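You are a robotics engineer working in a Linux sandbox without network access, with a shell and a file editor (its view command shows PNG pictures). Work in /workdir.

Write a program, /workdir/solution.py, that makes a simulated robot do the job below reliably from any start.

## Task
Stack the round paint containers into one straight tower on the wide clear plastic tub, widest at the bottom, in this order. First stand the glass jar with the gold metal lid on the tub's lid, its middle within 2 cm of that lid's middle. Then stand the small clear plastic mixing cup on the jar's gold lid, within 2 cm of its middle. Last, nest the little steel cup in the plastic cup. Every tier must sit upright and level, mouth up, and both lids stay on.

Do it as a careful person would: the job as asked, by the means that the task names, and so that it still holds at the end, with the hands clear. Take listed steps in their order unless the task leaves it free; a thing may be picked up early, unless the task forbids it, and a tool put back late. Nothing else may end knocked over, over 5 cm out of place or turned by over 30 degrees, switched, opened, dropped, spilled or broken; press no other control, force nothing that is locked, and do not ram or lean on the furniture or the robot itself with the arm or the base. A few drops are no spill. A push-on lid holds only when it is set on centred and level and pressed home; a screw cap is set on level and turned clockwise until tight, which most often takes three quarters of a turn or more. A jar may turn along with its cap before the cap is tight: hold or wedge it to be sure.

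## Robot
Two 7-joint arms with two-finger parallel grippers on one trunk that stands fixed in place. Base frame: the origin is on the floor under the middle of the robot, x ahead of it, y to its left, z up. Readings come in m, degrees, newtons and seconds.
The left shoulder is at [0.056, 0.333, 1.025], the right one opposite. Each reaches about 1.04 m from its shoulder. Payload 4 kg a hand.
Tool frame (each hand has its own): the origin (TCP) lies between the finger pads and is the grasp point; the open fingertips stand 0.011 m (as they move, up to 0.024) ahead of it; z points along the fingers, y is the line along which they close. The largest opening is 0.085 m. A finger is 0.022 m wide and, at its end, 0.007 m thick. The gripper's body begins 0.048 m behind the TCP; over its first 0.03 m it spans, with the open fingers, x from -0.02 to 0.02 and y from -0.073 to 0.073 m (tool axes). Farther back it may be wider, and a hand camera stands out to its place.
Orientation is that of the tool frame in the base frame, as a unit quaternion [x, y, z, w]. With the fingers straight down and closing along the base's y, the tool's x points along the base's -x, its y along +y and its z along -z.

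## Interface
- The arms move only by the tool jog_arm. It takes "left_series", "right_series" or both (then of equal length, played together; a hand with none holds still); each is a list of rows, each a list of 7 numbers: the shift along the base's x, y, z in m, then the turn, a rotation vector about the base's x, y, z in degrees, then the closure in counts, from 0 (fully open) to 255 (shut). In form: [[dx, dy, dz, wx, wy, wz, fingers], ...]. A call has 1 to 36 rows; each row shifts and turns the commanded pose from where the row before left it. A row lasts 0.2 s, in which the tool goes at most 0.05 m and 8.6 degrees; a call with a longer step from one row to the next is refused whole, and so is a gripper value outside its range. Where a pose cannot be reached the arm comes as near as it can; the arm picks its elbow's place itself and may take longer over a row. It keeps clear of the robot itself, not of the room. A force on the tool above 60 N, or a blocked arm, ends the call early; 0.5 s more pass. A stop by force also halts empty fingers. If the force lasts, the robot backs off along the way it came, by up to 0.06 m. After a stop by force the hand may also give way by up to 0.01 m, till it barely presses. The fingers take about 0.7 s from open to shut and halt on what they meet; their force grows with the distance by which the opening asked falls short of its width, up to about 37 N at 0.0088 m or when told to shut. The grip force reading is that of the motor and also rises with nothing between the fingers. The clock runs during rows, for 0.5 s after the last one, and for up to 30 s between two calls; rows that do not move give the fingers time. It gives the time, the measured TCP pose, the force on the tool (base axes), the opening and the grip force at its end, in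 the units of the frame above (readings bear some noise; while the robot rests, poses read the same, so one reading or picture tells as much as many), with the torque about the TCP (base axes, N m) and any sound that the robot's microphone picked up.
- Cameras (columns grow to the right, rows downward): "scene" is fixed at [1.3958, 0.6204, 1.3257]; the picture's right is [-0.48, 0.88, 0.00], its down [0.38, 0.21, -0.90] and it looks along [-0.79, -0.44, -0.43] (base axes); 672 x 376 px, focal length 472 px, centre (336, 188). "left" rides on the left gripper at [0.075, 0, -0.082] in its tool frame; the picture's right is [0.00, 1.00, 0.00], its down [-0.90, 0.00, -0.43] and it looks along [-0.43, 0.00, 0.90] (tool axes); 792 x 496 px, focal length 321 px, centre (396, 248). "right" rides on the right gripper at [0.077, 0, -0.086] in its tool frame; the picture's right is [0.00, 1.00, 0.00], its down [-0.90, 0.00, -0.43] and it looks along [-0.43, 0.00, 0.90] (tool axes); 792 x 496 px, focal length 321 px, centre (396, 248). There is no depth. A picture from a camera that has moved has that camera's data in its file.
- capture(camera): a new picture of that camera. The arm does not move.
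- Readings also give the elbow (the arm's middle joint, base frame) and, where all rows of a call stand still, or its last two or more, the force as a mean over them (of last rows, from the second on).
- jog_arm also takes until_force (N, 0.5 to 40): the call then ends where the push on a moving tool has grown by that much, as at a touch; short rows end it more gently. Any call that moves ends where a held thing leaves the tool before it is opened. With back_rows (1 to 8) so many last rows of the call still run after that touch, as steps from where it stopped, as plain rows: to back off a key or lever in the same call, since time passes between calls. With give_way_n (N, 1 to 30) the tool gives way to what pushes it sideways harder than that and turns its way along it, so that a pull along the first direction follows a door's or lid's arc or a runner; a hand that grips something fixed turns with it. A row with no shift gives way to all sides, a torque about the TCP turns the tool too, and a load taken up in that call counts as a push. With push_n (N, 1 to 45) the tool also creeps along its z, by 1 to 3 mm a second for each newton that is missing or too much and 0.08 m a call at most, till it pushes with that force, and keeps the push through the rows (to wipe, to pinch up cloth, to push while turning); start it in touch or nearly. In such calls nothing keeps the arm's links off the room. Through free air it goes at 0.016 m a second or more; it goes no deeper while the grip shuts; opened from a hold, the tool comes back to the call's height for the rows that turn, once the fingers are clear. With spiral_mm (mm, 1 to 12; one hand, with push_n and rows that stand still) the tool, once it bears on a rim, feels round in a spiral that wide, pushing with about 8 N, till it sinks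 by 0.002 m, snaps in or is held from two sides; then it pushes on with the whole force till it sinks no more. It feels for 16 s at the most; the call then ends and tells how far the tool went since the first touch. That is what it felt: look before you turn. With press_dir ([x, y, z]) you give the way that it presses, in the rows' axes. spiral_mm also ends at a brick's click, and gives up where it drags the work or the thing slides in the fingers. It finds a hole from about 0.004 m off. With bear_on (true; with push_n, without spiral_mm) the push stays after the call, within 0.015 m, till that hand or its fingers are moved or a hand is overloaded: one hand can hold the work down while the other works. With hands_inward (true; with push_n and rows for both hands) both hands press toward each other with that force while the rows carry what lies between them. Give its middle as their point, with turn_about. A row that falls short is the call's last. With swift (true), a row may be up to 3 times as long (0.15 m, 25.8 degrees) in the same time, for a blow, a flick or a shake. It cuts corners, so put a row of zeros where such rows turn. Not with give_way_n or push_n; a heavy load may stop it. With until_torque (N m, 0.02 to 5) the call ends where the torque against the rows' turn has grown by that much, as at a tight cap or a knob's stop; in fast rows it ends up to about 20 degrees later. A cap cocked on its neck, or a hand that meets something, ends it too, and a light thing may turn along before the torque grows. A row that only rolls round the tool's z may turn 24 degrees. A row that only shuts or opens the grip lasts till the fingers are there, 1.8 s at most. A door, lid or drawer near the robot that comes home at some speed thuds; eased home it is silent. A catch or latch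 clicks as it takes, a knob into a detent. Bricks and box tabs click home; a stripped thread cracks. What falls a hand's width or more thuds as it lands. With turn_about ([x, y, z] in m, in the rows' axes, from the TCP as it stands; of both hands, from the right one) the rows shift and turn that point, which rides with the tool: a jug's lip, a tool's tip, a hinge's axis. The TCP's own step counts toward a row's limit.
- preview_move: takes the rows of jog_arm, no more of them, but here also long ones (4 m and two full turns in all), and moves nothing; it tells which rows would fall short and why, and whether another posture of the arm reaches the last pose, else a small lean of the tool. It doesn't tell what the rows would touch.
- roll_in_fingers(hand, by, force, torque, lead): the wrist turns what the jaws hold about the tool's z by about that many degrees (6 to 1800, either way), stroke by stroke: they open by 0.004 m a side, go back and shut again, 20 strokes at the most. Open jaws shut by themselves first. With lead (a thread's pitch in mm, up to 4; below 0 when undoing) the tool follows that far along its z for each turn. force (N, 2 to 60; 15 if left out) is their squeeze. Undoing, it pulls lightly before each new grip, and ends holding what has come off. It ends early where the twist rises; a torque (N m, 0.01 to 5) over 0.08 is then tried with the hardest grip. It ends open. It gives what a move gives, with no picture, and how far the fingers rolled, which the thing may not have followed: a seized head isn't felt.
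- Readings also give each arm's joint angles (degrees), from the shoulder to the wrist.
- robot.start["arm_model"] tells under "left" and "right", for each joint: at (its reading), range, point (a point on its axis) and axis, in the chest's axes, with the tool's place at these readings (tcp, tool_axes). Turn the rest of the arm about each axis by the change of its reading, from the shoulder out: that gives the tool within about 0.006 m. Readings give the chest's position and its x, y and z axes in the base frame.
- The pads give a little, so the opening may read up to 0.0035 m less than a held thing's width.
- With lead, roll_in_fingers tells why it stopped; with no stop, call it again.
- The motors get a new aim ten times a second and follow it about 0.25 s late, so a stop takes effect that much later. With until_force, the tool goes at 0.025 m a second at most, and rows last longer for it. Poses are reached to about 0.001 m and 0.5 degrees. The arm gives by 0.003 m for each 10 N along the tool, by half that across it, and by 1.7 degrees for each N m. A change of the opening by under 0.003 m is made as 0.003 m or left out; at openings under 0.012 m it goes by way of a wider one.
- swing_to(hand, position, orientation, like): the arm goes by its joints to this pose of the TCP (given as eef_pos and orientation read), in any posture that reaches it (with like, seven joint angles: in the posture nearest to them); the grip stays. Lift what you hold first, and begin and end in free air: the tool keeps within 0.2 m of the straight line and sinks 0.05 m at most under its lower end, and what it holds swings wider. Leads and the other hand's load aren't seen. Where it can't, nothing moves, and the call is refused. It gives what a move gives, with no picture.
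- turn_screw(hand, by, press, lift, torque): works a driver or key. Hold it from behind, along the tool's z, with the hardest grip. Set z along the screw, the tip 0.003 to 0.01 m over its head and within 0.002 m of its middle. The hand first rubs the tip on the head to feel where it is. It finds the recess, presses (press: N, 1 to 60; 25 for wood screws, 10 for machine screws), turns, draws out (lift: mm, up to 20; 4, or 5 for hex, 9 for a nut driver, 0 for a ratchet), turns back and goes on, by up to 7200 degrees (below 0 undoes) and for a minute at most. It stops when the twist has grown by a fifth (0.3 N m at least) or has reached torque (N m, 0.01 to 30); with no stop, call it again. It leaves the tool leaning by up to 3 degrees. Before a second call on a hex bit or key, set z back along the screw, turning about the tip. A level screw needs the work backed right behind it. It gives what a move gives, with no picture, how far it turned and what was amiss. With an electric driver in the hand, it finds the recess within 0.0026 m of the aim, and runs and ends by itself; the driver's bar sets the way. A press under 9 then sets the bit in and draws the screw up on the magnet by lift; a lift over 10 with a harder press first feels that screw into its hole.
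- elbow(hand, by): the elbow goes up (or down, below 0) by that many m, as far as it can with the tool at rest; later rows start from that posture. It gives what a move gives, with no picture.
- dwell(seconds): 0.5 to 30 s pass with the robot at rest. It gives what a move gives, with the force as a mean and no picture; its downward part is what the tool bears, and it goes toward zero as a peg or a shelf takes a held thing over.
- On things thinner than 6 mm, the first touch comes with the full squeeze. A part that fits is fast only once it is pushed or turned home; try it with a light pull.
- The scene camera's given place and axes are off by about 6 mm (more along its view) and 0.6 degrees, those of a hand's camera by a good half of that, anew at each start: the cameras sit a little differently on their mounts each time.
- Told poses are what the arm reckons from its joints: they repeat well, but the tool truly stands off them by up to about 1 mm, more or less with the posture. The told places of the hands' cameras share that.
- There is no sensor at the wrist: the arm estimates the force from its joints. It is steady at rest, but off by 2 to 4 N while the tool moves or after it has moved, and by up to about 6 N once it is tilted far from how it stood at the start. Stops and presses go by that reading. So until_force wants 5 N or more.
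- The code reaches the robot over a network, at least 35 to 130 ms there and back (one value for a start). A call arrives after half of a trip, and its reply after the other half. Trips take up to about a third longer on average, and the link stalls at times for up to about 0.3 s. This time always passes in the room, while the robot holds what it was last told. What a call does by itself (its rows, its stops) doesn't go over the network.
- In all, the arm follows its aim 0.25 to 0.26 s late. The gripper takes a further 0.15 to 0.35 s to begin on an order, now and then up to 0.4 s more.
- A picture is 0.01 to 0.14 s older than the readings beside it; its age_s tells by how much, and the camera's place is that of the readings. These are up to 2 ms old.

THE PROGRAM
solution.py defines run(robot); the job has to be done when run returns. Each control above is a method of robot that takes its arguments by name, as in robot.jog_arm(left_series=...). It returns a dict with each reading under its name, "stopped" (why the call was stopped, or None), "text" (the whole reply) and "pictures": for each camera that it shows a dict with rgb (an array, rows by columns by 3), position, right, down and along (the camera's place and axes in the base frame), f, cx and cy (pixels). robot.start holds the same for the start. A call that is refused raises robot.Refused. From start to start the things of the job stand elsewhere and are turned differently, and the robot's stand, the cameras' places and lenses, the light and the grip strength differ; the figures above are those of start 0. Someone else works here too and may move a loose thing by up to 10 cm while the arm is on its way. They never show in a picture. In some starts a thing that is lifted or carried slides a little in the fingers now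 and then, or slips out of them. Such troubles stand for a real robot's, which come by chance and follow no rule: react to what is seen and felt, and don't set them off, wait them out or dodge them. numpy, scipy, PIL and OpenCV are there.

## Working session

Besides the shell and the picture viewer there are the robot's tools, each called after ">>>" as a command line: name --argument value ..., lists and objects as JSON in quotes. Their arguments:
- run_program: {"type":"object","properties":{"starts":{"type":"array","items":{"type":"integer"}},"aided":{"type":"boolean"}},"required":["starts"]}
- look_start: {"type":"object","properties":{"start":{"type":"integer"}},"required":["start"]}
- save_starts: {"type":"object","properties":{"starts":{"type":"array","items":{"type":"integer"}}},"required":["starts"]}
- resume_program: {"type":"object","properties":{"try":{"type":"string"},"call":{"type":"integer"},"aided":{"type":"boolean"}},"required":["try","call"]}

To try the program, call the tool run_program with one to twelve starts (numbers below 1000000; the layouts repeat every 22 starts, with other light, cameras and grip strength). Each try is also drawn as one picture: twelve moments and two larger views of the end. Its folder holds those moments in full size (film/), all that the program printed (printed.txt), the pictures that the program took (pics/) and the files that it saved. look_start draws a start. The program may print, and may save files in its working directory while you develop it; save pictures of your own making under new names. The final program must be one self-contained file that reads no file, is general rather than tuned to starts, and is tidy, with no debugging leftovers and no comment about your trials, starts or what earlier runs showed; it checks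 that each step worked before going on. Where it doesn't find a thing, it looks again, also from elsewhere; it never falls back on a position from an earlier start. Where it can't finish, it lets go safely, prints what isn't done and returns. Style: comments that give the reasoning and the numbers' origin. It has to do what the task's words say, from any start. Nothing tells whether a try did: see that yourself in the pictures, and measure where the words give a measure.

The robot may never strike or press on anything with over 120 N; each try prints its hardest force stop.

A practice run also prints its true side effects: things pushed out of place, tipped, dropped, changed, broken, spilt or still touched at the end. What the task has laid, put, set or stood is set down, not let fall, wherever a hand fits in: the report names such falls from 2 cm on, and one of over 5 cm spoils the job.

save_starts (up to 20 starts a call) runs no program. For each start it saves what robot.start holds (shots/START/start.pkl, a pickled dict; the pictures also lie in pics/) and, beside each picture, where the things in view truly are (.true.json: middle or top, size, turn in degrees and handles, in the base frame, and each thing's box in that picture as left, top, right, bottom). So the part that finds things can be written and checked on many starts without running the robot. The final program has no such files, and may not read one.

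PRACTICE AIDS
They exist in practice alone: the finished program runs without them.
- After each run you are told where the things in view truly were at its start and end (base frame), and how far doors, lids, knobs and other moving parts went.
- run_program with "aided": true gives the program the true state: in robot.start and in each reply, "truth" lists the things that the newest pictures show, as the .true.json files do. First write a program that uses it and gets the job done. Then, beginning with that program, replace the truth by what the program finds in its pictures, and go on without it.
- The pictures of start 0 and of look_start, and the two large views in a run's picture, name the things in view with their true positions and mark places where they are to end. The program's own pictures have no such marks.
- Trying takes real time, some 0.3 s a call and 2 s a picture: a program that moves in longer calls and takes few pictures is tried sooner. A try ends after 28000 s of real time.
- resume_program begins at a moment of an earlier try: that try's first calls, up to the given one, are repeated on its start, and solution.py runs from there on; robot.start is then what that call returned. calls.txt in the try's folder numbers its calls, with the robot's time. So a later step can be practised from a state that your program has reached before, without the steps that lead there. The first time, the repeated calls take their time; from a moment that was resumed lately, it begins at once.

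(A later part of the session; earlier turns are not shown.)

```bash
cd /workdir; cat dev/p1_head.py dev/p2_vision.py
```

```text
"""Stack the paint containers: tub, glass jar, plastic cup, and the steel cup nested in that.

All four are round, so each is found by its rim: a circle of known size at a known height.
The hands work with their cameras on top and lean outward, which lengthens their reach and
lets the camera look nearly straight down on the grasp. Every move is followed by a look,
and the next step is chosen from what that look shows.
"""
import itertools
from collections import namedtuple

import cv2
import numpy as np
from scipy import ndimage
from scipy.optimize import least_squares
from scipy.spatial.transform import Rotation
import json, time  # dev
LOG = open('log.txt', 'w'); SHOTS = []; TRUTH = {}  # dev
def log(*a): print(*[np.round(x, 4).tolist() if isinstance(x, np.ndarray) else round(float(x), 4) if isinstance(x, float) else x for x in a], file=LOG, flush=True)  # dev

UP = np.array([0.0, 0.0, 1.0])
BENCH = 0.80                      # height of the bench top
AREA = (0.36, 1.20, -0.70, 0.70)  # x and y limits of the bench within the arms' reach

# The containers' measures in m, lids included. edges: radii of the circles that the rim shows
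# from above. rise: how far its rim stands over that of the tier below. gape and squeeze: the
# openings for coming down round it and for holding it. The jar takes the whole squeeze; the thin
# plastic cup gets only some 12 N.
Kind = namedtuple("Kind", "name radius foot height edges rise gape squeeze")
TUB = Kind("tub", 0.048, 0.038, 0.088, (0.0475,), None, None, None)
JAR = Kind("jar", 0.036, 0.036, 0.103, (0.0342,), 0.103, 0.085, 0.050)
CUP = Kind("plastic cup", 0.022, 0.015, 0.042, (0.0191, 0.0217), 0.042, 0.068, 0.036)
STEEL = Kind("steel cup", 0.0185, 0.010, 0.021, (0.0177,), 0.0, 0.060, 0.031)
POT = Kind("paint pot", 0.024, 0.021, 0.030, (0.0215,), None, None, None)  # only in the way
BELOW = {JAR: TUB, CUP: JAR, STEEL: CUP}  # in the order of stacking

# Limits on a rim's colour against its surroundings, as logarithms of ratios, which light and
# colour cast leave alone: (brightness, redness, blueness). Clear plastic greys the olive bench
# (bluer by 0.1 to 0.3), gold is yellower (-0.2 to -0.4), the steel cup mirrors the dim room
# (darker by 0.8), and the pot of the same size gives itself away by its paint (redder by 1.3).
COLOUR = {TUB: ((-0.5, 0.6), (-0.3, 0.3), (0.10, 1.0)),
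          JAR: ((-1.2, 1.2), (-0.3, 0.5), (-1.2, -0.04)),
          CUP: ((-0.45, 0.3), (-0.3, 0.3), (0.02, 1.0)),
          STEEL: ((-2.5, -0.35), (-0.3, 0.6), (-0.5, 0.7)),
          POT: ((-1.6, 0.2), (0.7, 2.5), (-1.2, 0.8))}

# Outlines for finding what has fallen over, as (depth under the rim, radius): the rings that
# show, and the flank. tips: the angles from upright at which it comes to rest.
Shape = namedtuple("Shape", "rings flank tips")
SHAPE = {JAR: Shape(((0.0005, 0.0342), (0.012, 0.0342), (0.100, 0.035)),
                    np.linspace((0.028, 0.036), (0.095, 0.036), 6), (90, 180)),
         CUP: Shape(((0.0, 0.021), (0.042, 0.015)),
                    np.linspace((0.004, 0.0198), (0.040, 0.0152), 6), (82, 180)),
         STEEL: Shape(((0.0, 0.018),),
                      np.array([(2, 18), (6, 17.2), (10, 15.7), (14, 13.2), (17, 10), (20, 5)])
                      / 1000, (74, 180))}
Fallen = namedtuple("Fallen", "middle yaw tip")  # its mouth points toward yaw


class Setback(Exception):
    """A step went wrong in a way that looking again and another try may mend."""


class Stuck(Exception):
    """The job cannot be finished."""


def apart(a, b):
    """Distance between two points as seen from above."""
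    return np.hypot(a[0] - b[0], a[1] - b[1])


def heading(yaw):
    return np.array([np.cos(np.radians(yaw)), np.sin(np.radians(yaw)), 0.0])


def tipped(yaw, tip):
    """The direction that leans from straight up by tip toward yaw."""
    return np.sin(np.radians(tip)) * heading(yaw) + np.cos(np.radians(tip)) * UP


def circle(count):
    return np.array([heading(a) for a in np.linspace(0, 360, count, endpoint=False)])


def tool_axes(yaw, tilt):
    """Tool axes (columns) with the fingers leaning by tilt from straight down toward yaw.

    The fingers close along a level line, so the lean does not tip what they hold.
    """
    sin, cos = np.sin(np.radians(tilt)), np.cos(np.radians(tilt))
    x, z = cos * heading(yaw) + sin * UP, sin * heading(yaw) - cos * UP
    return np.column_stack([x, np.cross(z, x), z])


def tip_ahead(opening):
    """The fingers swing on 0.057 m links: the tips are 0.011 m ahead when open, 0.024 shut."""
    return np.sqrt(0.057 ** 2 - (opening / 2 - 0.005) ** 2) - 0.032


# ---------------------------------------------------------------------------------- seeing

class View:
    """A hand camera's picture, with the camera's place and the hand's state at that time."""

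    def __init__(self, picture, tcp, tool, opening, mount):
        self.rgb = picture["rgb"].astype(np.float32)
        self.f = picture["f"]
        self.centre = np.array([picture["cx"], picture["cy"]]) - 0.5  # pixel middles are whole
        self.told_pos = np.array(picture["position"])
        self.told_axes = np.column_stack([picture[k] for k in ("right", "down", "along")])
        self.tcp, self.tool, self.opening = tcp, tool, opening
        self.screens = []  # outlines of further things that hide the view
        self.remount(mount)

    def remount(self, mount):
        """Correct the told camera pose by a shift and a rotation vector in its own axes."""
        self.pos = self.told_pos + self.told_axes @ mount[:3]
        self.axes = self.told_axes @ Rotation.from_rotvec(mount[3:]).as_matrix()

    def project(self, points):
        seen = (points - self.pos) @ self.axes
        return self.centre + self.f * seen[..., :2] / np.maximum(seen[..., 2:], 1e-3)

    def on_plane(self, pixels, z):
        flat = (pixels - self.centre) / self.f
        ray = flat @ self.axes[:, :2].T + self.axes[:, 2]
        return self.pos + ray * (z - self.pos[2]) / ray[..., 2:]

    def steepness(self, points):
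        """Cosine of the angle between straight down and the line of sight."""
        return (self.pos[2] - points[..., 2]) / np.linalg.norm(points - self.pos, axis=-1)

    def trust(self, points):
        """Weight of this view: full from above, none beyond 57 degrees."""
        return np.clip(2 * self.steepness(points) ** 2 - 0.6, 0, 1)

    def sample(self, image, points):
        """What a map of this picture holds where the points show; zero beyond its border."""
        return cv2.remap(image, self.project(points).astype(np.float32), None, cv2.INTER_LINEAR)

    def colours(self, points, image=None):
        pixels = self.project(points).astype(np.float32)
        return cv2.remap(self.rgb if image is None else image, pixels, None, cv2.INTER_LINEAR,
                         borderMode=cv2.BORDER_REPLICATE)

    def free(self, level):
        """A mask of the pixels where neither the hand nor what it holds hides this height."""
        half, tip = self.opening / 2, tip_ahead(self.opening)
        boxes = [((-0.012, 0.012), (half - 0.0005, half + 0.009), (tip - 0.04, tip + 0.001)),
                 ((-0.015, 0.015), (half + 0.004, half + 0.017), (tip - 0.06, tip - 0.012)),
                 ((-0.02, 0.02), (half + 0.003, half + 0.034), (-0.07, tip - 0.042)),
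                 ((-0.02, 0.021), (0, 0.075), (-0.078, -0.056))]  # pad, finger, links, palm
        outlines = list(self.screens)
        for (x, y, z), side in itertools.product(boxes, (1, -1)):
            box = list(itertools.product(np.linspace(*x, 9), y, np.linspace(*z, 13)))
            outlines.append(self.tcp + np.multiply(box, (1, side, 1)) @ self.tool.T)
        free = np.ones(self.rgb.shape[:2], np.float32)
        for outline in outlines:
            over = outline[outline[:, 2] > level - 0.003]  # what is lower hides nothing
            if len(over) > 2:
                hull = cv2.convexHull(np.round(self.project(over)).astype(np.int32))
                cv2.fillConvexPoly(free, hull, 0)
        return free

    def visible(self, points):
        return self.sample(self.free(points[..., 2].min()), points) > 0.99


def grid(box, z, step):
    x, y = np.meshgrid(np.arange(*box[:2], step), np.arange(*box[2:], step), indexing="ij")
    return np.dstack([x, y, np.full_like(x, z)])


def shrink(mask, size):
    return cv2.erode(mask.astype(np.uint8), np.ones((size, size), np.uint8))


def vertex(before, at, after):
    """Where the parabola through three samples peaks, in steps from the middle one."""
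    return 0.5 * (before - after) / min(before - 2 * at + after, -1e-9)


def between_cells(score, i, j):
    """The shift from cell i, j to the true top of the peak there."""
    return np.array([vertex(*score[i - 1:i + 2, j]), vertex(*score[i, j - 1:j + 2]), 0.0])


def bench_matches(views):
    """Specks and print on the bench that two views share, as (view, pixels, view, pixels)."""
    step, half = 0.001, 12  # patches of 25 mm, sought 12 mm round: thrice the cameras' error
    points = grid(AREA, BENCH, step)
    maps = []
    for view in views:
        grey = np.log(view.colours(points).sum(2) + 30)
        detail = cv2.GaussianBlur(grey, (0, 0), 1.2) - cv2.GaussianBlur(grey, (0, 0), 6)
        usable = np.zeros(grey.shape, bool)
        usable[1:-1, 1:-1] = (view.visible(points) & (view.steepness(points) > 0.63))[1:-1, 1:-1]
        maps.append((view, detail, shrink(usable, 4 * half + 3)))
    matches = []
    for (one, a, in_a), (other, b, in_b) in itertools.combinations(maps, 2):
        corners = cv2.goodFeaturesToTrack(a, 60, 0.005, 20, mask=in_a & in_b, blockSize=7)
        pairs = []
        for j, i in [] if corners is None else corners[:, 0].astype(int):
            fit = cv2.matchTemplate(
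                b[i - 2 * half:i + 2 * half + 1, j - 2 * half:j + 2 * half + 1],
                a[i - half:i + half + 1, j - half:j + half + 1], cv2.TM_CCOEFF_NORMED)
            best = np.unravel_index(fit.argmax(), fit.shape)
            if fit[best] > 0.8 and 0 < min(best) and max(best) < 2 * half:
                shift = np.array([best[0] - half, best[1] - half, 0]) + between_cells(fit, *best)
                pairs.append((points[i, j], points[i, j] + step * shift))
        if pairs:
            here, there = np.swapaxes(pairs, 0, 1)
            matches.append((one, one.project(here), other, other.project(there)))
    return matches


def pad_matches(views):
    """Points on the edges of the finger pads and where one hand's pictures truly show them."""
    view = views[0]
    # In the mean of the pictures the fingers stay sharp while the background blurs.
    grey = np.log(np.mean([v.rgb.sum(2) for v in views], axis=0) + 30)
    grey = cv2.GaussianBlur(grey, (0, 0), 1.0)
    y, z = view.opening / 2, tip_ahead(view.opening)
    # From, to, and the way to the lighter side: the pale strip's long and back edges, and the
    # dark rubber's lower and front edges. The rubber is 1.3 mm thick and 37.5 mm long.
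    edges = [((0.011, y + 0.0013, z - 0.035), (0.011, y + 0.0013, z - 0.004), (0, 1, 0)),
             ((0.011, y + 0.002, z - 0.0375), (0.011, y + 0.006, z - 0.0375), (0, 0, 2)),
             ((-0.011, y, z - 0.034), (-0.011, y, z - 0.006), (0, -1, 0)),
             ((-0.006, y, z), (0.006, y, z), (0, -1, 0))]
    sides = np.array([[(np.linspace(a, b, 8) + off * np.array(lighter)) * (1, side, 1)
                       for a, b, lighter in edges for side in (1, -1)]
                      for off in (0.0003, -0.0003)])
    sides = view.tcp + sides.reshape(2, -1, 3) @ view.tool.T
    best = np.zeros(3)
    for step in (0.0005, 0.0001):
        shifts = best + step * np.mgrid[-9:10, -9:10, -9:10].reshape(3, -1).T
        light, dark = (view.colours(side + shifts[:, None], grey) for side in sides)
        best = shifts[np.tanh(3 * (light - dark)).sum(1).argmax()]
    points = sides.mean(0)[::4]
    return view, points, view.project(points + best)


def fit_mounts(views_by_hand):
    """How each camera truly sits: nesting has 2 mm of play, the told places are 4 mm off.

    All views must agree on the bench's marks, and each must show its fingers where they are.
    """
    bench = bench_matches(sum(views_by_hand, []))
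    pads = []
    spread = np.tile([0.004, 0.004, 0.007, 0.007, 0.007, 0.007], (2, 1))  # likely errors: m, rad

    def misfit(x):
        for mount, views in zip(x.reshape(2, 6) * spread, views_by_hand):
            for view in views:
                view.remount(mount)
        parts = [(a.on_plane(p, BENCH) - b.on_plane(q, BENCH))[:, :2] / 0.0004
                 for a, p, b, q in bench]
        parts += [(view.project(points) - pixels) / 0.1 for view, points, pixels in pads]
        return np.concatenate([part.ravel() for part in parts] + [x])

    x = least_squares(misfit, np.zeros(12), loss="soft_l1").x
    misfit(x)  # the bench alone brings the pads near enough to be found
    pads += [pad_matches(views) for views in views_by_hand]
    x = least_squares(misfit, x, loss="soft_l1").x
    misfit(x)
    return x.reshape(2, 6) * spread


def edge_directions(rgb, shown):
    """Cosine and sine of each edge's doubled angle (either side may be the lighter one).

    Edges count by their direction, hardly by their strength, so faint plastic does as well as
    metal. Grain is damped, and so are the flanks of a strong edge, which keeps peaks sharp.
    """
    gx, gy = np.gradient(cv2.GaussianBlur(np.log(rgb + 25), (0, 0), 1.0), axis=(0, 1))
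    energy = (gx * gx + gy * gy).sum(2)
    floor = np.maximum(4 * np.median(energy[shown > 0]) + 1e-9,
                       0.7 * cv2.dilate(energy, np.ones((5, 5), np.uint8)))
    weight = 1.7 * shown / (energy + floor)
    return weight * (gx * gx - gy * gy).sum(2), weight * 2 * (gx * gy).sum(2)


def rim_scores(views, kind, points, step):
    """For each point of a level grid: how well the pictures show this rim round it.

    A clean rim makes about 0.6, chance alignments up to 0.3. Flat rings on the bench fall apart
    between the views.
    """
    reach = int(max(kind.edges) / step) + 3
    x, y = np.mgrid[-reach:reach + 1, -reach:reach + 1]
    ring = sum(np.exp(-(np.hypot(x, y) - radius / step) ** 2) for radius in kind.edges)
    ring, angle = ring / ring.sum(), 2 * np.arctan2(y, x)

    def round_ring(image, kernel):
        return cv2.filter2D(image, -1, kernel.astype(np.float32), borderType=cv2.BORDER_CONSTANT)

    votes, seen = np.zeros((2,) + points.shape[:2])
    for view in views:
        shown = shrink(view.visible(points), 5).astype(np.float32)
        if shown.sum() < 50:
            continue
        cos, sin = edge_directions(view.colours(points), shown)
        trust = view.trust(points)
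        votes += trust * (round_ring(cos, ring * np.cos(angle))
                          + round_ring(sin, ring * np.sin(angle)))
        seen += trust * round_ring(shown, ring)
    return np.where(seen > 0.25, votes / (seen + 0.2), 0)  # a short arc proves little


def rim_peaks(views, kind, box, z, step, least):
    """(score, middle) of the rims at height z within the box, the best first."""
    pad = kind.radius + 4 * step
    points = grid(np.add(box, (-pad, pad, -pad, pad)), z, step)
    score = rim_scores(views, kind, points, step)
    tops = (score == ndimage.maximum_filter(score, int(kind.radius / step))) & (score > least)
    found = [(score[i, j], points[i, j] + step * between_cells(score, i, j))
             for i, j in np.argwhere(tops)
             if box[0] < points[i, j, 0] < box[1] and box[2] < points[i, j, 1] < box[3]]
    return sorted(found, key=lambda peak: -peak[0])


def around(point, reach):
    return point[0] - reach, point[0] + reach, point[1] - reach, point[1] + reach


def colour_fits(views, kind, middle):
    """Whether the inside of this rim differs from its surroundings as that kind's does."""
    radii = kind.radius * np.array([0.3, 0.5, 0.7, 0.85, 1.4, 1.7])
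    points = middle + radii[:, None, None] * circle(24)
    tints = []
    for view in views:
        shown, colour = view.visible(points), np.log(view.colours(points) + 5)
        if shown[:4].mean() > 0.4 and shown[4:].mean() > 0.2 and view.steepness(middle) > 0.6:
            red, green, blue = (colour[:4][shown[:4]] - np.median(colour[4:][shown[4:]], 0)).T
            tints.append((np.median(green), np.percentile(red - green, 90),
                          np.median(blue - green)))
    if tints: log('      tint', kind.name, middle, np.median(tints, 0).round(2))  # dev
    return bool(tints) and all(low < tint < high for tint, (low, high)
                               in zip(np.median(tints, 0), COLOUR[kind]))


def seek_rim(views, kind, box, z):
    """The middle of the best rim in the box that has the right colour too, or None."""
    for score, middle in rim_peaks(views, kind, box, z, 0.0015, 0.25)[:8]:
        log('    peak', kind.name, score, middle)  # dev
        if colour_fits(views, kind, middle):
            return middle
    return None


def measure_rim(view, kind, near, reach=0.012, sunk=(0.0,)):
    """The exact middle of a rim expected near a point, or None.

    With several depths in sunk, the rim's apparent size picks the one by which it is lower.
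    """
    fits = []
    for depth in sunk:
        fits += rim_peaks([view], kind, around(near, reach), near[2] - depth,
                          kind.radius / 45, 0.2)[:1]
    score, middle = max(fits, key=lambda fit: fit[0], default=(0, None))
    log('    rim', kind.name, score, middle, '' if middle is None else ((middle - near) * 1000).round(1))  # dev
    return middle if score > 0.33 else None


def edge_maps(views, blur):
    """Each view with its edge directions and its free pixels, blurred to forgive that much."""
    maps = []
    for view in views:
        free = view.free(BENCH)
        layers = np.dstack([*edge_directions(view.rgb, free), free]).astype(np.float32)
        maps.append((view, cv2.GaussianBlur(layers, (0, 0), blur)))
    return maps


def outline_scores(maps, kind, middles, yaw, tip):
    """For each of the middles: how well the pictures show it there, tipped that way."""
    shape, axis, level = SHAPE[kind], tipped(yaw, tip), heading(yaw + 90)
    rims = (middles + kind.height / 2 * axis)[:, None]
    spokes = circle(12) @ np.array([level, np.cross(axis, level), axis])
    depth, radius = shape.flank.T[..., None]
    votes, seen = np.zeros((2, len(shape.rings) + 2 * (tip < 180), len(middles)))
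    for view, layers in maps:
        trust = view.trust(middles) * view.sample(layers, middles[:, None])[:, 0, 2]
        use = np.flatnonzero(trust > 0.1)
        if len(use) == 0:
            continue
        out = np.cross(axis, rims[use] - view.pos)
        out /= np.linalg.norm(out, axis=2, keepdims=True) + 1e-9
        # Each part as its points from the rim's middle, and the directions along it there.
        parts = [(r * spokes - d * axis, np.cross(axis, spokes)) for d, r in shape.rings]
        flanks = [side * radius * out - depth * axis for side in (1, -1)]
        parts += [(flank, np.gradient(flank, axis=1)) for flank in flanks if tip < 180]
        for part, (offsets, along) in enumerate(parts):
            points = rims[use] + offsets
            cos, sin, free = view.sample(layers, points).T
            du, dv = (view.project(points + 0.001 * along) - view.project(points)).T
            fit = (cos * (du * du - dv * dv) - sin * 2 * du * dv) / (du * du + dv * dv + 1e-18)
            votes[part, use] += trust[use] * fit.mean(0)
            seen[part, use] += trust[use] * free.mean(0)
    scores = votes / (seen + 0.3)
    return scores.mean(0) - 0.5 * scores.std(0)  # a straight edge fits one part, a container all


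def seek_fallen(views, earlier, kind, box):
    """How it lies within the box, or None. What the earlier views show as well is clutter."""
    step = kind.radius / 7
    coarse, fine, old = edge_maps(views, 2.0), edge_maps(views, 0.8), edge_maps(earlier, 0.8)
    best = 0.13, None  # a fallen thing gains 0.2 or more, shadows and chance under 0.1
    for tip in SHAPE[kind].tips:
        z = kind.radius * np.sin(np.radians(tip)) - kind.height / 2 * np.cos(np.radians(tip))
        points = grid(box, BENCH + z, step)
        yaws = np.arange(0, 360, 15 if tip < 180 else 360)
        rough = np.array([[outline_scores(coarse, kind, rows.reshape(-1, 3), yaw, tip)
                           for rows in np.array_split(points, len(points) // 40 + 1)]
                          for yaw in yaws], object)
        rough = np.concatenate(rough.ravel()).reshape(len(yaws), *points.shape[:2])
        tops = np.argwhere(rough == ndimage.maximum_filter(rough, (5, 7, 7), mode="wrap"))
        for k, i, j in sorted(tops, key=lambda top: -rough[tuple(top)])[:40]:
            middle, yaw = points[i, j], yaws[k]
            for shrunk in (3, 9):
                near = middle + step / shrunk * np.mgrid[-3:4, -3:4, 0:1].reshape(3, -1).T
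                turns = yaw + 12 / shrunk * np.arange(-2, 3)
                scores = np.array([outline_scores(fine, kind, near, turn, tip) for turn in turns])
                a, b = np.unravel_index(scores.argmax(), scores.shape)
                middle, yaw = near[b], turns[a]
            gain = scores.max() - max(outline_scores(old, kind, middle[None], yaw, tip)[0], 0)
            if gain > 0.08: log('    fallen', kind.name, scores.max(), gain, middle, yaw, tip)  # dev
            best = max(best, (gain, Fallen(middle, yaw, tip)), key=lambda fit: fit[0])
    return best[1]


def dark_clutter(views, containers):
    """Columns (x, y, radius, top) on solid dark patches, such as the airbrush stand's foot.

    Paper, tape and sticks are pale and flat. A dark thing's height does not show from above,
    so it is given that of the stand, the tallest thing near the containers.
    """
    step = 0.004
    points = grid(AREA, BENCH, step)
    lightest = np.zeros(points.shape[:2])
    for view in views:
        grey = view.colours(points).sum(2)
        shown = view.visible(points) & (view.steepness(points) > 0.55)
        lightest = np.maximum(lightest, shown * grey / np.percentile(grey[shown], 70))
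    dark = ndimage.binary_opening((lightest > 0) & (lightest < 0.55), np.ones((9, 9)))
    labels, _ = ndimage.label(dark)
    columns = []
    for label, (rows, cols) in enumerate(ndimage.find_objects(labels), 1):
        if max(rows.stop - rows.start, cols.stop - cols.start) * step < 0.2:  # else floor or print
            columns += [(x, y, 0.005, BENCH + 0.135)
                        for x, y, _ in points[::4, ::4][labels[::4, ::4] == label]
                        if all(apart((x, y), rim) > 0.06 for rim in containers)]
    return columns
```

```bash
cd /workdir; cat dev/p3_motion.py dev/p4_job.py
```

```text
# ---------------------------------------------------------------------------------- moving

class Arm:
    """One arm: moves to poses in the base frame and takes pictures with its camera."""

    def __init__(self, robot, name):
        self.robot, self.name = robot, name
        self.side = 1 if name == "left" else -1
        self.shoulder = np.array([0.056, 0.333 * self.side, 1.025])
        # Far enough out for the upper arm to lean: upright, it lets joints 1 and 3 wind up.
        self.rest = np.array([0.52, 0.52 * self.side, 1.16]), tool_axes(20 * self.side, 15)
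        self.mount = np.zeros(6)
        self.closure = 0
        self.read(robot.start)
        self.aim = self.pos, self.tool  # the commanded pose, from which rows are counted

    def read(self, reply):
        self.pos = np.array(reply[self.name + "_eef_pos"])
        self.tool = Rotation.from_quat(reply[self.name + "_orientation"]).as_matrix()
        self.opening = reply[self.name + "_opening"]
        self.joints = np.array(reply[self.name + "_joint angles"])
        self.stopped = reply["stopped"]
        log(reply['clock'], self.name, self.pos, 'open', self.opening, 'gf', reply[self.name + '_grip_force'], 'F', reply[self.name + '_ft_force'], 'J', [int(j) for j in reply[self.name + '_joint angles']], self.stopped or '', *[l for l in reply['text'].split('\n') if not l.startswith(('left', 'right', 'chest', 'clock', 'stopped', 'truth'))][:3])  # dev

    def jog(self, rows, **options):
        self.read(self.robot.jog_arm(**{self.name + "_series": rows}, **options))

    def unfold(self):
        """Turn the camera to the top, in the posture with the elbow up and the joints mid-way."""
        pos, tool = self.rest
        self.read(self.robot.swing_to(
            hand=self.name, position=pos.tolist(), like=[-20 * self.side, 15, 0, 75, 0, 75, 0],
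            orientation=Rotation.from_matrix(tool).as_quat().tolist()))
        self.aim = self.pos, self.tool

    def move(self, pos, tool=None, step=0.035, touch=None):
        """Go straight to a pose, by step per row. With touch (N), tell whether it met something."""
        tool = self.aim[1] if tool is None else tool
        shift = pos - self.aim[0]
        turn = Rotation.from_matrix(tool @ self.aim[1].T).as_rotvec(degrees=True)
        count = int(max(np.linalg.norm(shift) / step, np.linalg.norm(turn) / 6)) + 1
        # Half rows at both ends soften the start and the stop for what is held.
        shares = np.array([0.5] + [1.0] * (count - 1) + [0.5]) / count
        rows = [[*(share * shift), *(share * turn), self.closure] for share in shares]
        for first in range(0, len(rows), 36):
            self.jog(rows[first:first + 36], **({"until_force": touch} if touch else {}))
            if self.stopped:
                break
        lag = Rotation.from_matrix(tool @ self.tool.T).magnitude()
        arrived = not self.stopped and np.linalg.norm(pos - self.pos) < 0.006 and lag < 0.05
        self.aim = (pos, tool) if arrived else (self.pos, self.tool)
        if not arrived and not (touch and self.stopped and "left the tool" not in self.stopped):
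            raise Setback(f"the {self.name} arm's move ended early ({self.stopped or 'reach'})")
        return not arrived

    def settle(self, pos, within=0.0005):
        """Moves end up to a millimetre off; nudge the tool till the reading is right."""
        for _ in range(4):
            if np.linalg.norm(pos - self.pos) < within:
                break
            self.aim = self.pos, self.aim[1]
            self.move(pos)

    def open_to(self, opening):
        self.closure = int(round(255 * (1 - opening / 0.085)))
        self.jog([[0, 0, 0, 0, 0, 0, self.closure]] * 2)

    def look(self):
        reply = self.robot.capture(camera=self.name)  # dev
        SHOTS.append(dict(tag=getattr(self, 'tag', ''), cam=self.name, pos=self.pos.tolist(), rot=self.tool.tolist(), opening=self.opening, truth=reply.get('truth'), mount=self.mount.tolist())); json.dump(SHOTS, open('shots.json', 'w'))  # dev
        log('  look', len(SHOTS) - 1, *[(t['name'][:7], t['centre'], t['tilt']) for t in reply.get('truth') or [] if t['name'] in ("waste jar's lid", "plastic mixing cup", "small steel mixing cup")])  # dev
        return View(reply["pictures"][self.name], self.pos, self.tool, self.opening, self.mount)  # dev
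        picture = self.robot.capture(camera=self.name)["pictures"][self.name]
        return View(picture, self.pos, self.tool, self.opening, self.mount)

    # By the arm model, the wrist is 0.31 m behind the TCP, and the upper arm and forearm are
    # 0.421 and 0.314 m long: the wrist gets 0.735 m from the shoulder, and 0.25 m near it.
    def stretch(self, pos, tool):
        return np.linalg.norm(pos - 0.31 * tool[:, 2] - self.shoulder)

    def raised(self, pos, tool, z):
        """The point over pos at height z, drawn toward the shoulder if it is out of reach."""
        pos = np.array([pos[0], pos[1], z])
        inward = (self.shoulder - pos) * (1, 1, 0) / apart(self.shoulder, pos)
        while self.stretch(pos, tool) > 0.715 and apart(self.shoulder, pos) > 0.3:
            pos = pos + 0.005 * inward
        return pos

    def clearance(self, pos, tool, opening, columns):
        """The gap between each column (x, y, radius, top) and the hand and forearm, as balls."""
        balls = [(0, side * y, z, radius) for side in (1, -1) for y, z, radius in
                 ((opening / 2 + 0.005, 0.01, 0.014), (0.055, -0.04, 0.024), (0.05, -0.08, 0.026))]
        balls += [(0.078, 0, -0.095, 0.025), (-0.04, 0, -0.098, 0.028)]  # camera, box opposite
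        balls += [(0, 0, -back, 0.048) for back in (0.11, 0.16, 0.21, 0.26, 0.31)]
        balls = np.array(balls)
        wrist, span = pos - 0.31 * tool[:, 2], self.stretch(pos, tool)
        along = (wrist - self.shoulder) / span
        across = (UP - along[2] * along) / np.hypot(*along[:2])
        out = (0.421 ** 2 - 0.314 ** 2 + span ** 2) / (2 * span)
        elbow = self.shoulder + out * along + np.sqrt(max(0.421 ** 2 - out ** 2, 0)) * across
        middles = np.vstack([pos + balls[:, :3] @ tool.T, np.linspace(wrist, elbow, 7)])[:, None]
        radii = np.r_[balls[:, 3], [0.055] * 7][:, None]
        beside = np.linalg.norm(middles[..., :2] - columns[:, :2], axis=2) - columns[:, 2]
        over = middles[..., 2] - columns[:, 3]
        return (np.hypot(np.maximum(beside, 0), np.maximum(over, 0)) - radii).min(0)


def rim_in_tool(kind, tilt):
    """Where the middle of the rim should lie in the tool frame when it is held."""
    sin, cos = np.sin(np.radians(tilt)), np.cos(np.radians(tilt))
    up = np.array([sin, 0, -cos])
    if kind is JAR:
        # By the glass, as deep as the palm (0.048 m behind the TCP) lets the lid's edge come.
        return min((0.044 - kind.radius * sin) / cos, 0.04) * up
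    if kind is CUP:
        # Its rim at the upper part of the pads, with room to slide before it is lost.
        return np.array([0, 0, 0.007]) + 0.007 * up
    # The fingers do not fit into the plastic cup, so they take only the steel cup's top 8 mm.
    # With less than 6 mm of pad beyond the rim, it squirts off the pads' rounded corners.
    beyond = 0.013 / (sin + cos)
    return np.array([beyond - 0.011, 0, tip_ahead(2 * kind.radius) - beyond])


def fingers_under_tcp(tool, opening):
    """How far the fingertips' lowest corner hangs under the TCP."""
    return 0.011 * abs(tool[2, 0]) - tip_ahead(opening) * tool[2, 2]


# ---------------------------------------------------------------------------------- the job

# Survey poses of the left hand (x, y, z, yaw, tilt), mirrored for the right one. They cover
# AREA from 0.4 m up, and their different headings are what reveals the cameras' mounts.
SURVEY = ((0.60, 0.32, 1.10, 35, 30), (0.75, 0.20, 1.10, 0, 40),
          (0.65, 0.14, 1.10, -35, 45), (0.51, 0.16, 1.13, 0, 12))


class Job:
    def __init__(self, robot):
        self.robot = robot
        self.arms = [Arm(robot, "left"), Arm(robot, "right")]
        self.rim = dict.fromkeys((TUB, JAR, CUP, STEEL, POT))  # last seen middles of the rims
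        self.clutter = []
        self.load = None  # while something is held: its arm, its kind, its rim in the tool frame

    # ------------------------------------------------------------------ what stands where

    def stacked(self, kind):
        """Whether it was last seen on the tier below, safely inside the 2 cm allowed."""
        rim, below = self.rim[kind], self.rim[BELOW[kind]]
        return (rim is not None and below is not None and apart(rim, below) < 0.013
                and abs(rim[2] - below[2] - kind.rise) < 0.008)

    def remaining(self):
        return list(itertools.dropwhile(self.stacked, BELOW))

    def survey(self, shift=0.0):
        """Pictures of the whole bench, by hand; shift moves the viewpoints for a new search."""
        views = []
        for arm in self.arms:
            views.append([])
            arm.tag = 'survey'  # dev
            for x, y, z, yaw, tilt in SURVEY:
                tool = tool_axes(yaw * arm.side, tilt)
                arm.move(arm.raised((x, (y + shift) * arm.side), tool, z), tool)
                views[-1].append(arm.look())
            arm.tag = ''  # dev
            arm.move(*arm.rest)
        return views

    def locate(self, views, kinds):
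        """Find these kinds in survey pictures: on the tier below, else anywhere on the bench."""
        for kind in kinds:
            below = self.rim.get(BELOW.get(kind))
            rim = None
            if below is not None:
                rim = self.seen_on(views, kind, below)
            if rim is None:
                rim = seek_rim(views, kind, AREA, BENCH + kind.height)
            self.rim[kind] = rim
            log('LOCATE', kind.name, rim)  # dev

    def seen_on(self, views, kind, below):
        """Its rim's middle if it stands on the tier below, whose colour then shows round it."""
        peaks = rim_peaks(views, kind, around(below, 0.03), below[2] + kind.rise, 0.001, 0.36)
        if peaks and (kind is not STEEL or colour_fits(views, kind, peaks[0][1])):
            return peaks[0][1]
        return None

    def prepare(self):
        # The hand that is farther out has the free way, and it then makes room for the other.
        for arm in sorted(self.arms, key=lambda arm: -arm.pos[1] * arm.side):
            arm.unfold()
        views = self.survey()
        for arm, mount in zip(self.arms, fit_mounts(views)):
            arm.mount = mount
            log('MOUNT', mount)  # dev
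        views = sum(views, [])
        self.locate(views, list(self.rim))
        self.clutter = dark_clutter(views, [rim for rim in self.rim.values() if rim is not None])
        log('CLUTTER', len(self.clutter), np.array(self.clutter)[::8, :2].round(2) if self.clutter else '')  # dev

    def search(self, kinds):
        """Look over the bench again, each time from other places, for what is not accounted for."""
        for shift in (0.06, -0.06, 0.15):
            self.locate(sum(self.survey(shift), []), [k for k in kinds if self.rim[k] is None])
            if all(self.rim[kind] is not None for kind in kinds):
                return
        raise Stuck("cannot find the " + " and the ".join(
            kind.name for kind in kinds if self.rim[kind] is None))

    def look(self, arm):
        """A picture in which what the hand holds is marked as hiding the view."""
        view = arm.look()
        if self.load:
            _, kind, held = self.load
            rim = arm.pos + arm.tool @ held
            view.screens.append(np.vstack([rim + (kind.radius + 0.001) * circle(24),
                                           rim + kind.foot * circle(24) - kind.height * UP]))
        return view

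    def sight(self, arm, kind):
        """Measure its rim again. If it is not where it was, someone moved it: look round."""
        was, (start, tool) = self.rim[kind], arm.aim
        view = self.look(arm)
        rim = measure_rim(view, kind, was)
        ahead = np.cross(UP, tool[:, 1])
        # It goes 0.1 m at most, but may then be behind the fingers: draw back, and to the sides.
        for aside in (None, 0.0, 0.09, -0.09):
            if rim is not None:
                break
            if aside is not None:
                height = max(start[2], self.travel_height(tool))
                arm.move(arm.raised(arm.aim[0], tool, height))
                arm.move(arm.raised(start - 0.13 * ahead + aside * tool[:, 1], tool, height))
                view = self.look(arm)
            rough = seek_rim([view], kind, around(was, 0.13), was[2])
            rim = None if rough is None else measure_rim(view, kind, rough)
        self.rim[kind] = rim
        if rim is None:
            raise Setback(f"the {kind.name} is not where it was seen")
        return apart(rim, was)

    # ------------------------------------------------------------------ choosing the grasp

    def travel_height(self, tool):
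        """TCP height at which the fingers and their load pass 0.03 m over everything."""
        top = max([BENCH + 0.135] + [rim[2] for kind, rim in self.rim.items() if rim is not None
                                     and not (self.load and kind is self.load[1])])
        hang = 0.027
        if self.load:
            _, kind, held = self.load
            hang = max(hang, kind.height - (tool @ held)[2])
        return top + 0.03 + hang

    def best_yaw(self, arm, kind, rim, tilt):
        """(cost, yaw) of the roomiest and easiest way to hold this kind with its rim there."""
        known = [(*other[:2], k.radius, other[2]) for k, other in self.rim.items()
                 if other is not None and k is not kind
                 and not (apart(other, rim) < k.radius and other[2] < rim[2] + 0.01)]
        columns = np.array(known + self.clutter).reshape(-1, 4)
        certainty = np.r_[np.ones(len(known)), np.full(len(self.clutter), 0.2)]
        straight = np.degrees(np.arctan2(*(rim - arm.shoulder)[1::-1]))
        options = [(np.inf, straight)]
        for turn in range(-70, 71, 10):
            tool = tool_axes(straight + turn, tilt)
            pos = rim - tool @ rim_in_tool(kind, tilt)
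            hover = pos + 0.06 * UP
            spans = [arm.stretch(p, tool) for p in (pos, hover)]
            if min(spans) < 0.29 or max(spans) > 0.727:
                continue
            way_in = (hover + arm.raised(pos, tool, max(hover[2], BENCH + 0.3))) / 2
            gaps = np.minimum(*(arm.clearance(p, tool, kind.gape, columns) for p in (pos, way_in)))
            crowding = certainty * (np.maximum(0.04 - gaps, 0) / 0.014) ** 3
            strain = (turn / 40) ** 2 + (max(max(spans) - 0.66, 0) / 0.04) ** 2
            options.append((strain + crowding.max(initial=0), straight + turn))
        return min(options)

    def plan(self, kind):
        """The arm, tilt and yaw for taking it. The tilt must suit the tower too; yaw may change."""
        goal = self.rim[BELOW[kind]] + kind.rise * UP
        options = []
        for arm, tilt in itertools.product(self.arms, range(10, 66, 5)):
            taking, yaw = self.best_yaw(arm, kind, self.rim[kind], tilt)
            placing, _ = self.best_yaw(arm, kind, goal, tilt)
            # Near a tilt of 30 degrees the camera looks straight down.
            options.append((taking + placing + ((tilt - 30) / 15) ** 2, arm, tilt, yaw))
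        cost, arm, tilt, yaw = min(options, key=lambda option: option[0])
        log('PLAN', kind.name, cost, arm.name, tilt, yaw)  # dev
        if not np.isfinite(cost):
            raise Stuck(f"the {kind.name} or the tower is out of reach")
        return arm, tilt, yaw

    def travel(self, arm, pos, tool):
        """Up, across over everything, and down to a pose."""
        height = self.travel_height(arm.aim[1])
        if arm.aim[0][2] < height - 0.005:
            arm.move(arm.raised(*arm.aim, height), step=0.025)
        if pos[2] < height - 0.005:
            arm.move(arm.raised(pos, tool, height), tool)
        arm.move(pos, tool)

    def withdraw(self, arm):
        if apart(arm.pos, arm.rest[0]) > 0.01:
            self.travel(arm, *arm.rest)

    # ------------------------------------------------------------------ taking and placing

    def approach(self, arm, kind, tilt, yaw):
        """Bring the open fingers round it, looking three times. False if it was moved meanwhile."""
        tool = tool_axes(yaw, tilt)
        offset = -tool @ rim_in_tool(kind, tilt)
        clear = fingers_under_tcp(tool, kind.gape) - offset[2]  # the tips are then at rim height
        arm.open_to(kind.gape)
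        self.travel(arm, self.rim[kind] + offset + (clear + 0.04) * UP, tool)
        for height in (0.04, 0.012):
            before = arm.aim[0]
            if self.sight(arm, kind) > 0.008 or np.linalg.norm(arm.aim[0] - before) > 0.001:
                return False
            if height > 0.02:
                arm.move(self.rim[kind] + offset + (clear + 0.012) * UP, step=0.015)
        pos = self.rim[kind] + offset
        arm.move(pos + (clear + 0.006) * UP)
        if arm.move(pos, step=0.005, touch=7):
            arm.move(arm.pos + 0.04 * UP)
            return False
        arm.settle(pos, 0.0007 if kind is STEEL else 0.0015)
        rim = measure_rim(arm.look(), kind, self.rim[kind], reach=0.006)
        if rim is None or apart(rim, self.rim[kind]) > 0.003:
            arm.move(pos + (clear + 0.04) * UP, step=0.015)
            return False
        return True

    def check_load(self):
        """Measure how it lies in the fingers now; tell how far it has slid down since last time."""
        arm, kind, held = self.load
        expected = arm.pos + arm.tool @ held
        rim = measure_rim(arm.look(), kind, expected, sunk=np.arange(-0.004, 0.041, 0.002))
        if rim is None or arm.opening < kind.squeeze + 0.002:
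            raise Setback(f"the {kind.name} is not in the fingers as it should be")
        self.load = arm, kind, arm.tool.T @ (rim - arm.pos)
        return expected[2] - rim[2]

    def take(self, kind):
        for _ in range(6):
            arm, tilt, yaw = self.plan(kind)
            for other in self.arms:
                if other is not arm:
                    self.withdraw(other)
            if self.approach(arm, kind, tilt, yaw):
                break
        else:
            raise Setback(f"the fingers did not get round the {kind.name}")
        arm.open_to(kind.squeeze)
        # Closing centres it between the pads; its height is that at which it stood.
        self.load = arm, kind, arm.tool.T @ (self.rim[kind] - arm.pos) * (1, 0, 1)
        if not -0.007 < arm.opening - 2 * kind.radius < 0.003:
            raise Setback(f"the fingers closed to {arm.opening:.3f} m on the {kind.name}")
        arm.move(arm.aim[0] + 0.03 * UP, step=0.012)
        if self.check_load() > 0.005:
            raise Setback(f"the {kind.name} slid in the fingers")
        return arm, tilt

    def set_down(self, rim):
        """Lower the load till it stands with its rim there, and let go."""
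        arm, kind, held = self.load
        pos = rim - arm.tool @ held
        arm.settle(np.array([*pos[:2], arm.aim[0][2]]), 0.0015)
        # By touch all the way, as it may have slid. At 1 mm a row, the 0.25 s by which the stop
        # is late adds only 4 N.
        arm.move(pos - 0.006 * UP, step=0.001, touch=5)
        self.release()

    def nest(self, mouth):
        """Lower the steel cup into the plastic one till the fingertips are just over its rim."""
        arm, kind, held = self.load
        pos = mouth - arm.tool @ held
        # 1.5 mm allow for the arm's error in height: touching fingers would drag the light cup.
        pos[2] = mouth[2] + fingers_under_tcp(arm.tool, arm.opening) + 0.0015
        arm.move(pos + 0.018 * UP, step=0.012)
        arm.settle(pos + 0.018 * UP, 0.001)
        arm.move(pos + 0.002 * UP, step=0.004)
        arm.settle(pos + 0.002 * UP, 0.0008)
        arm.move(pos, step=0.001)
        arm.settle(pos, 0.0004)
        log('NEST err', (arm.pos - pos) * 1000); arm.look()  # dev
        arm.open_to(arm.opening + 0.001)  # barely open, the pads keep it level as it sinks
        self.release()

    def release(self):
        """Open the fingers and lift them clear of the rim."""
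        arm, kind, held = self.load
        self.rim[kind] = arm.pos + arm.tool @ held
        arm.open_to(kind.gape)
        self.load = None
        clear = self.rim[kind][2] + fingers_under_tcp(arm.tool, kind.gape) + 0.03
        arm.move(arm.aim[0] + max(clear - arm.pos[2], 0.02) * UP, step=0.012)

    def place(self, arm, kind, tilt):
        below = BELOW[kind]
        for _ in range(4):
            goal = self.rim[below] + kind.rise * UP
            cost, yaw = self.best_yaw(arm, kind, goal, tilt)
            if not np.isfinite(cost):
                raise Setback(f"the {below.name} is now out of this grasp's reach")
            tool = tool_axes(yaw, tilt)
            # Stop short of the tower, so that the camera sees its top past the load.
            over = self.rim[below] + (kind.height + 0.015) * UP - tool @ self.load[2]
            short = {JAR: 0.11, CUP: 0.07, STEEL: 0.05}[kind]
            stop = over - short * heading(yaw)
            self.travel(arm, stop, tool)
            if self.sight(arm, below) < 0.02 and np.linalg.norm(arm.aim[0] - stop) < 0.001:
                break
        else:
            raise Setback(f"the {below.name} does not stay where it was seen")
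        self.check_load()
        over = self.rim[below] + (kind.height + 0.015) * UP - arm.tool @ self.load[2]
        if over[2] > arm.aim[0][2] + 0.004:  # it has slid down: first make up for that
            arm.move(np.array([*arm.aim[0][:2], over[2]]))
        arm.move(over, step=0.02)
        if kind is STEEL:
            self.nest(self.rim[below])
        else:
            self.set_down(self.rim[below] + kind.rise * UP)

    def inspect(self, arm, kind):
        """Look at the new top of the tower: it must show at the height and place that is due."""
        below = BELOW[kind]
        view = arm.look()
        due = np.array([*self.rim[kind][:2], self.rim[below][2] + kind.rise])
        self.rim[kind] = measure_rim(view, kind, due, reach=0.02)
        if kind is STEEL:
            self.rim[CUP] = measure_rim(view, CUP, self.rim[CUP], reach=0.02)
        log('RESULT', kind.name, self.rim[kind], self.rim[below])  # dev
        if not self.stacked(kind):
            raise Setback(f"the {kind.name} does not stand on the {below.name} as it should")

    def recover(self):
        """After a setback: put down whatever is still held, and get the hands out of the way."""
        if self.load:
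            arm, kind, held = self.load
            if arm.opening > kind.squeeze + 0.002:
                rim = self.rim[kind]
                if apart(rim, arm.pos + arm.tool @ held) > 0.02:
                    self.travel(arm, rim + 0.045 * UP - arm.tool @ held, arm.aim[1])
                self.set_down(rim)
            else:
                self.rim[kind] = self.load = None
        for arm in self.arms:
            self.withdraw(arm)
            arm.open_to(0.085)

    def build(self):
        self.prepare()
        for _ in range(12):
            if not self.remaining():
                return
            kind = self.remaining()[0]
            try:
                if any(self.rim[k] is None for k in (TUB, BELOW[kind], kind)):
                    self.search([k for k in self.rim if k in (TUB, BELOW[kind], kind)])
                    continue
                arm, tilt = self.take(kind)
                self.place(arm, kind, tilt)
                self.inspect(arm, kind)
            except Setback as setback:
                print(f"{setback}; trying again")
                log('SETBACK', setback)  # dev
                self.recover()
        raise Stuck("too many tries went wrong")


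def run(robot):
    job = Job(robot)
    try:
        job.build()
    except (Setback, Stuck, robot.Refused) as trouble:
        print(f"stopping: {trouble}")
    try:
        job.recover()
    except (Setback, robot.Refused) as trouble:
        print(f"could not withdraw: {trouble}")
    for kind in job.remaining():
        print(f"not done: the {kind.name} is not on the {BELOW[kind].name}")
    print([(t['name'][:7], t['tilt']) for t in robot.capture(camera='scene').get('truth') or [] if 'mixing' in t['name']])  # dev
```

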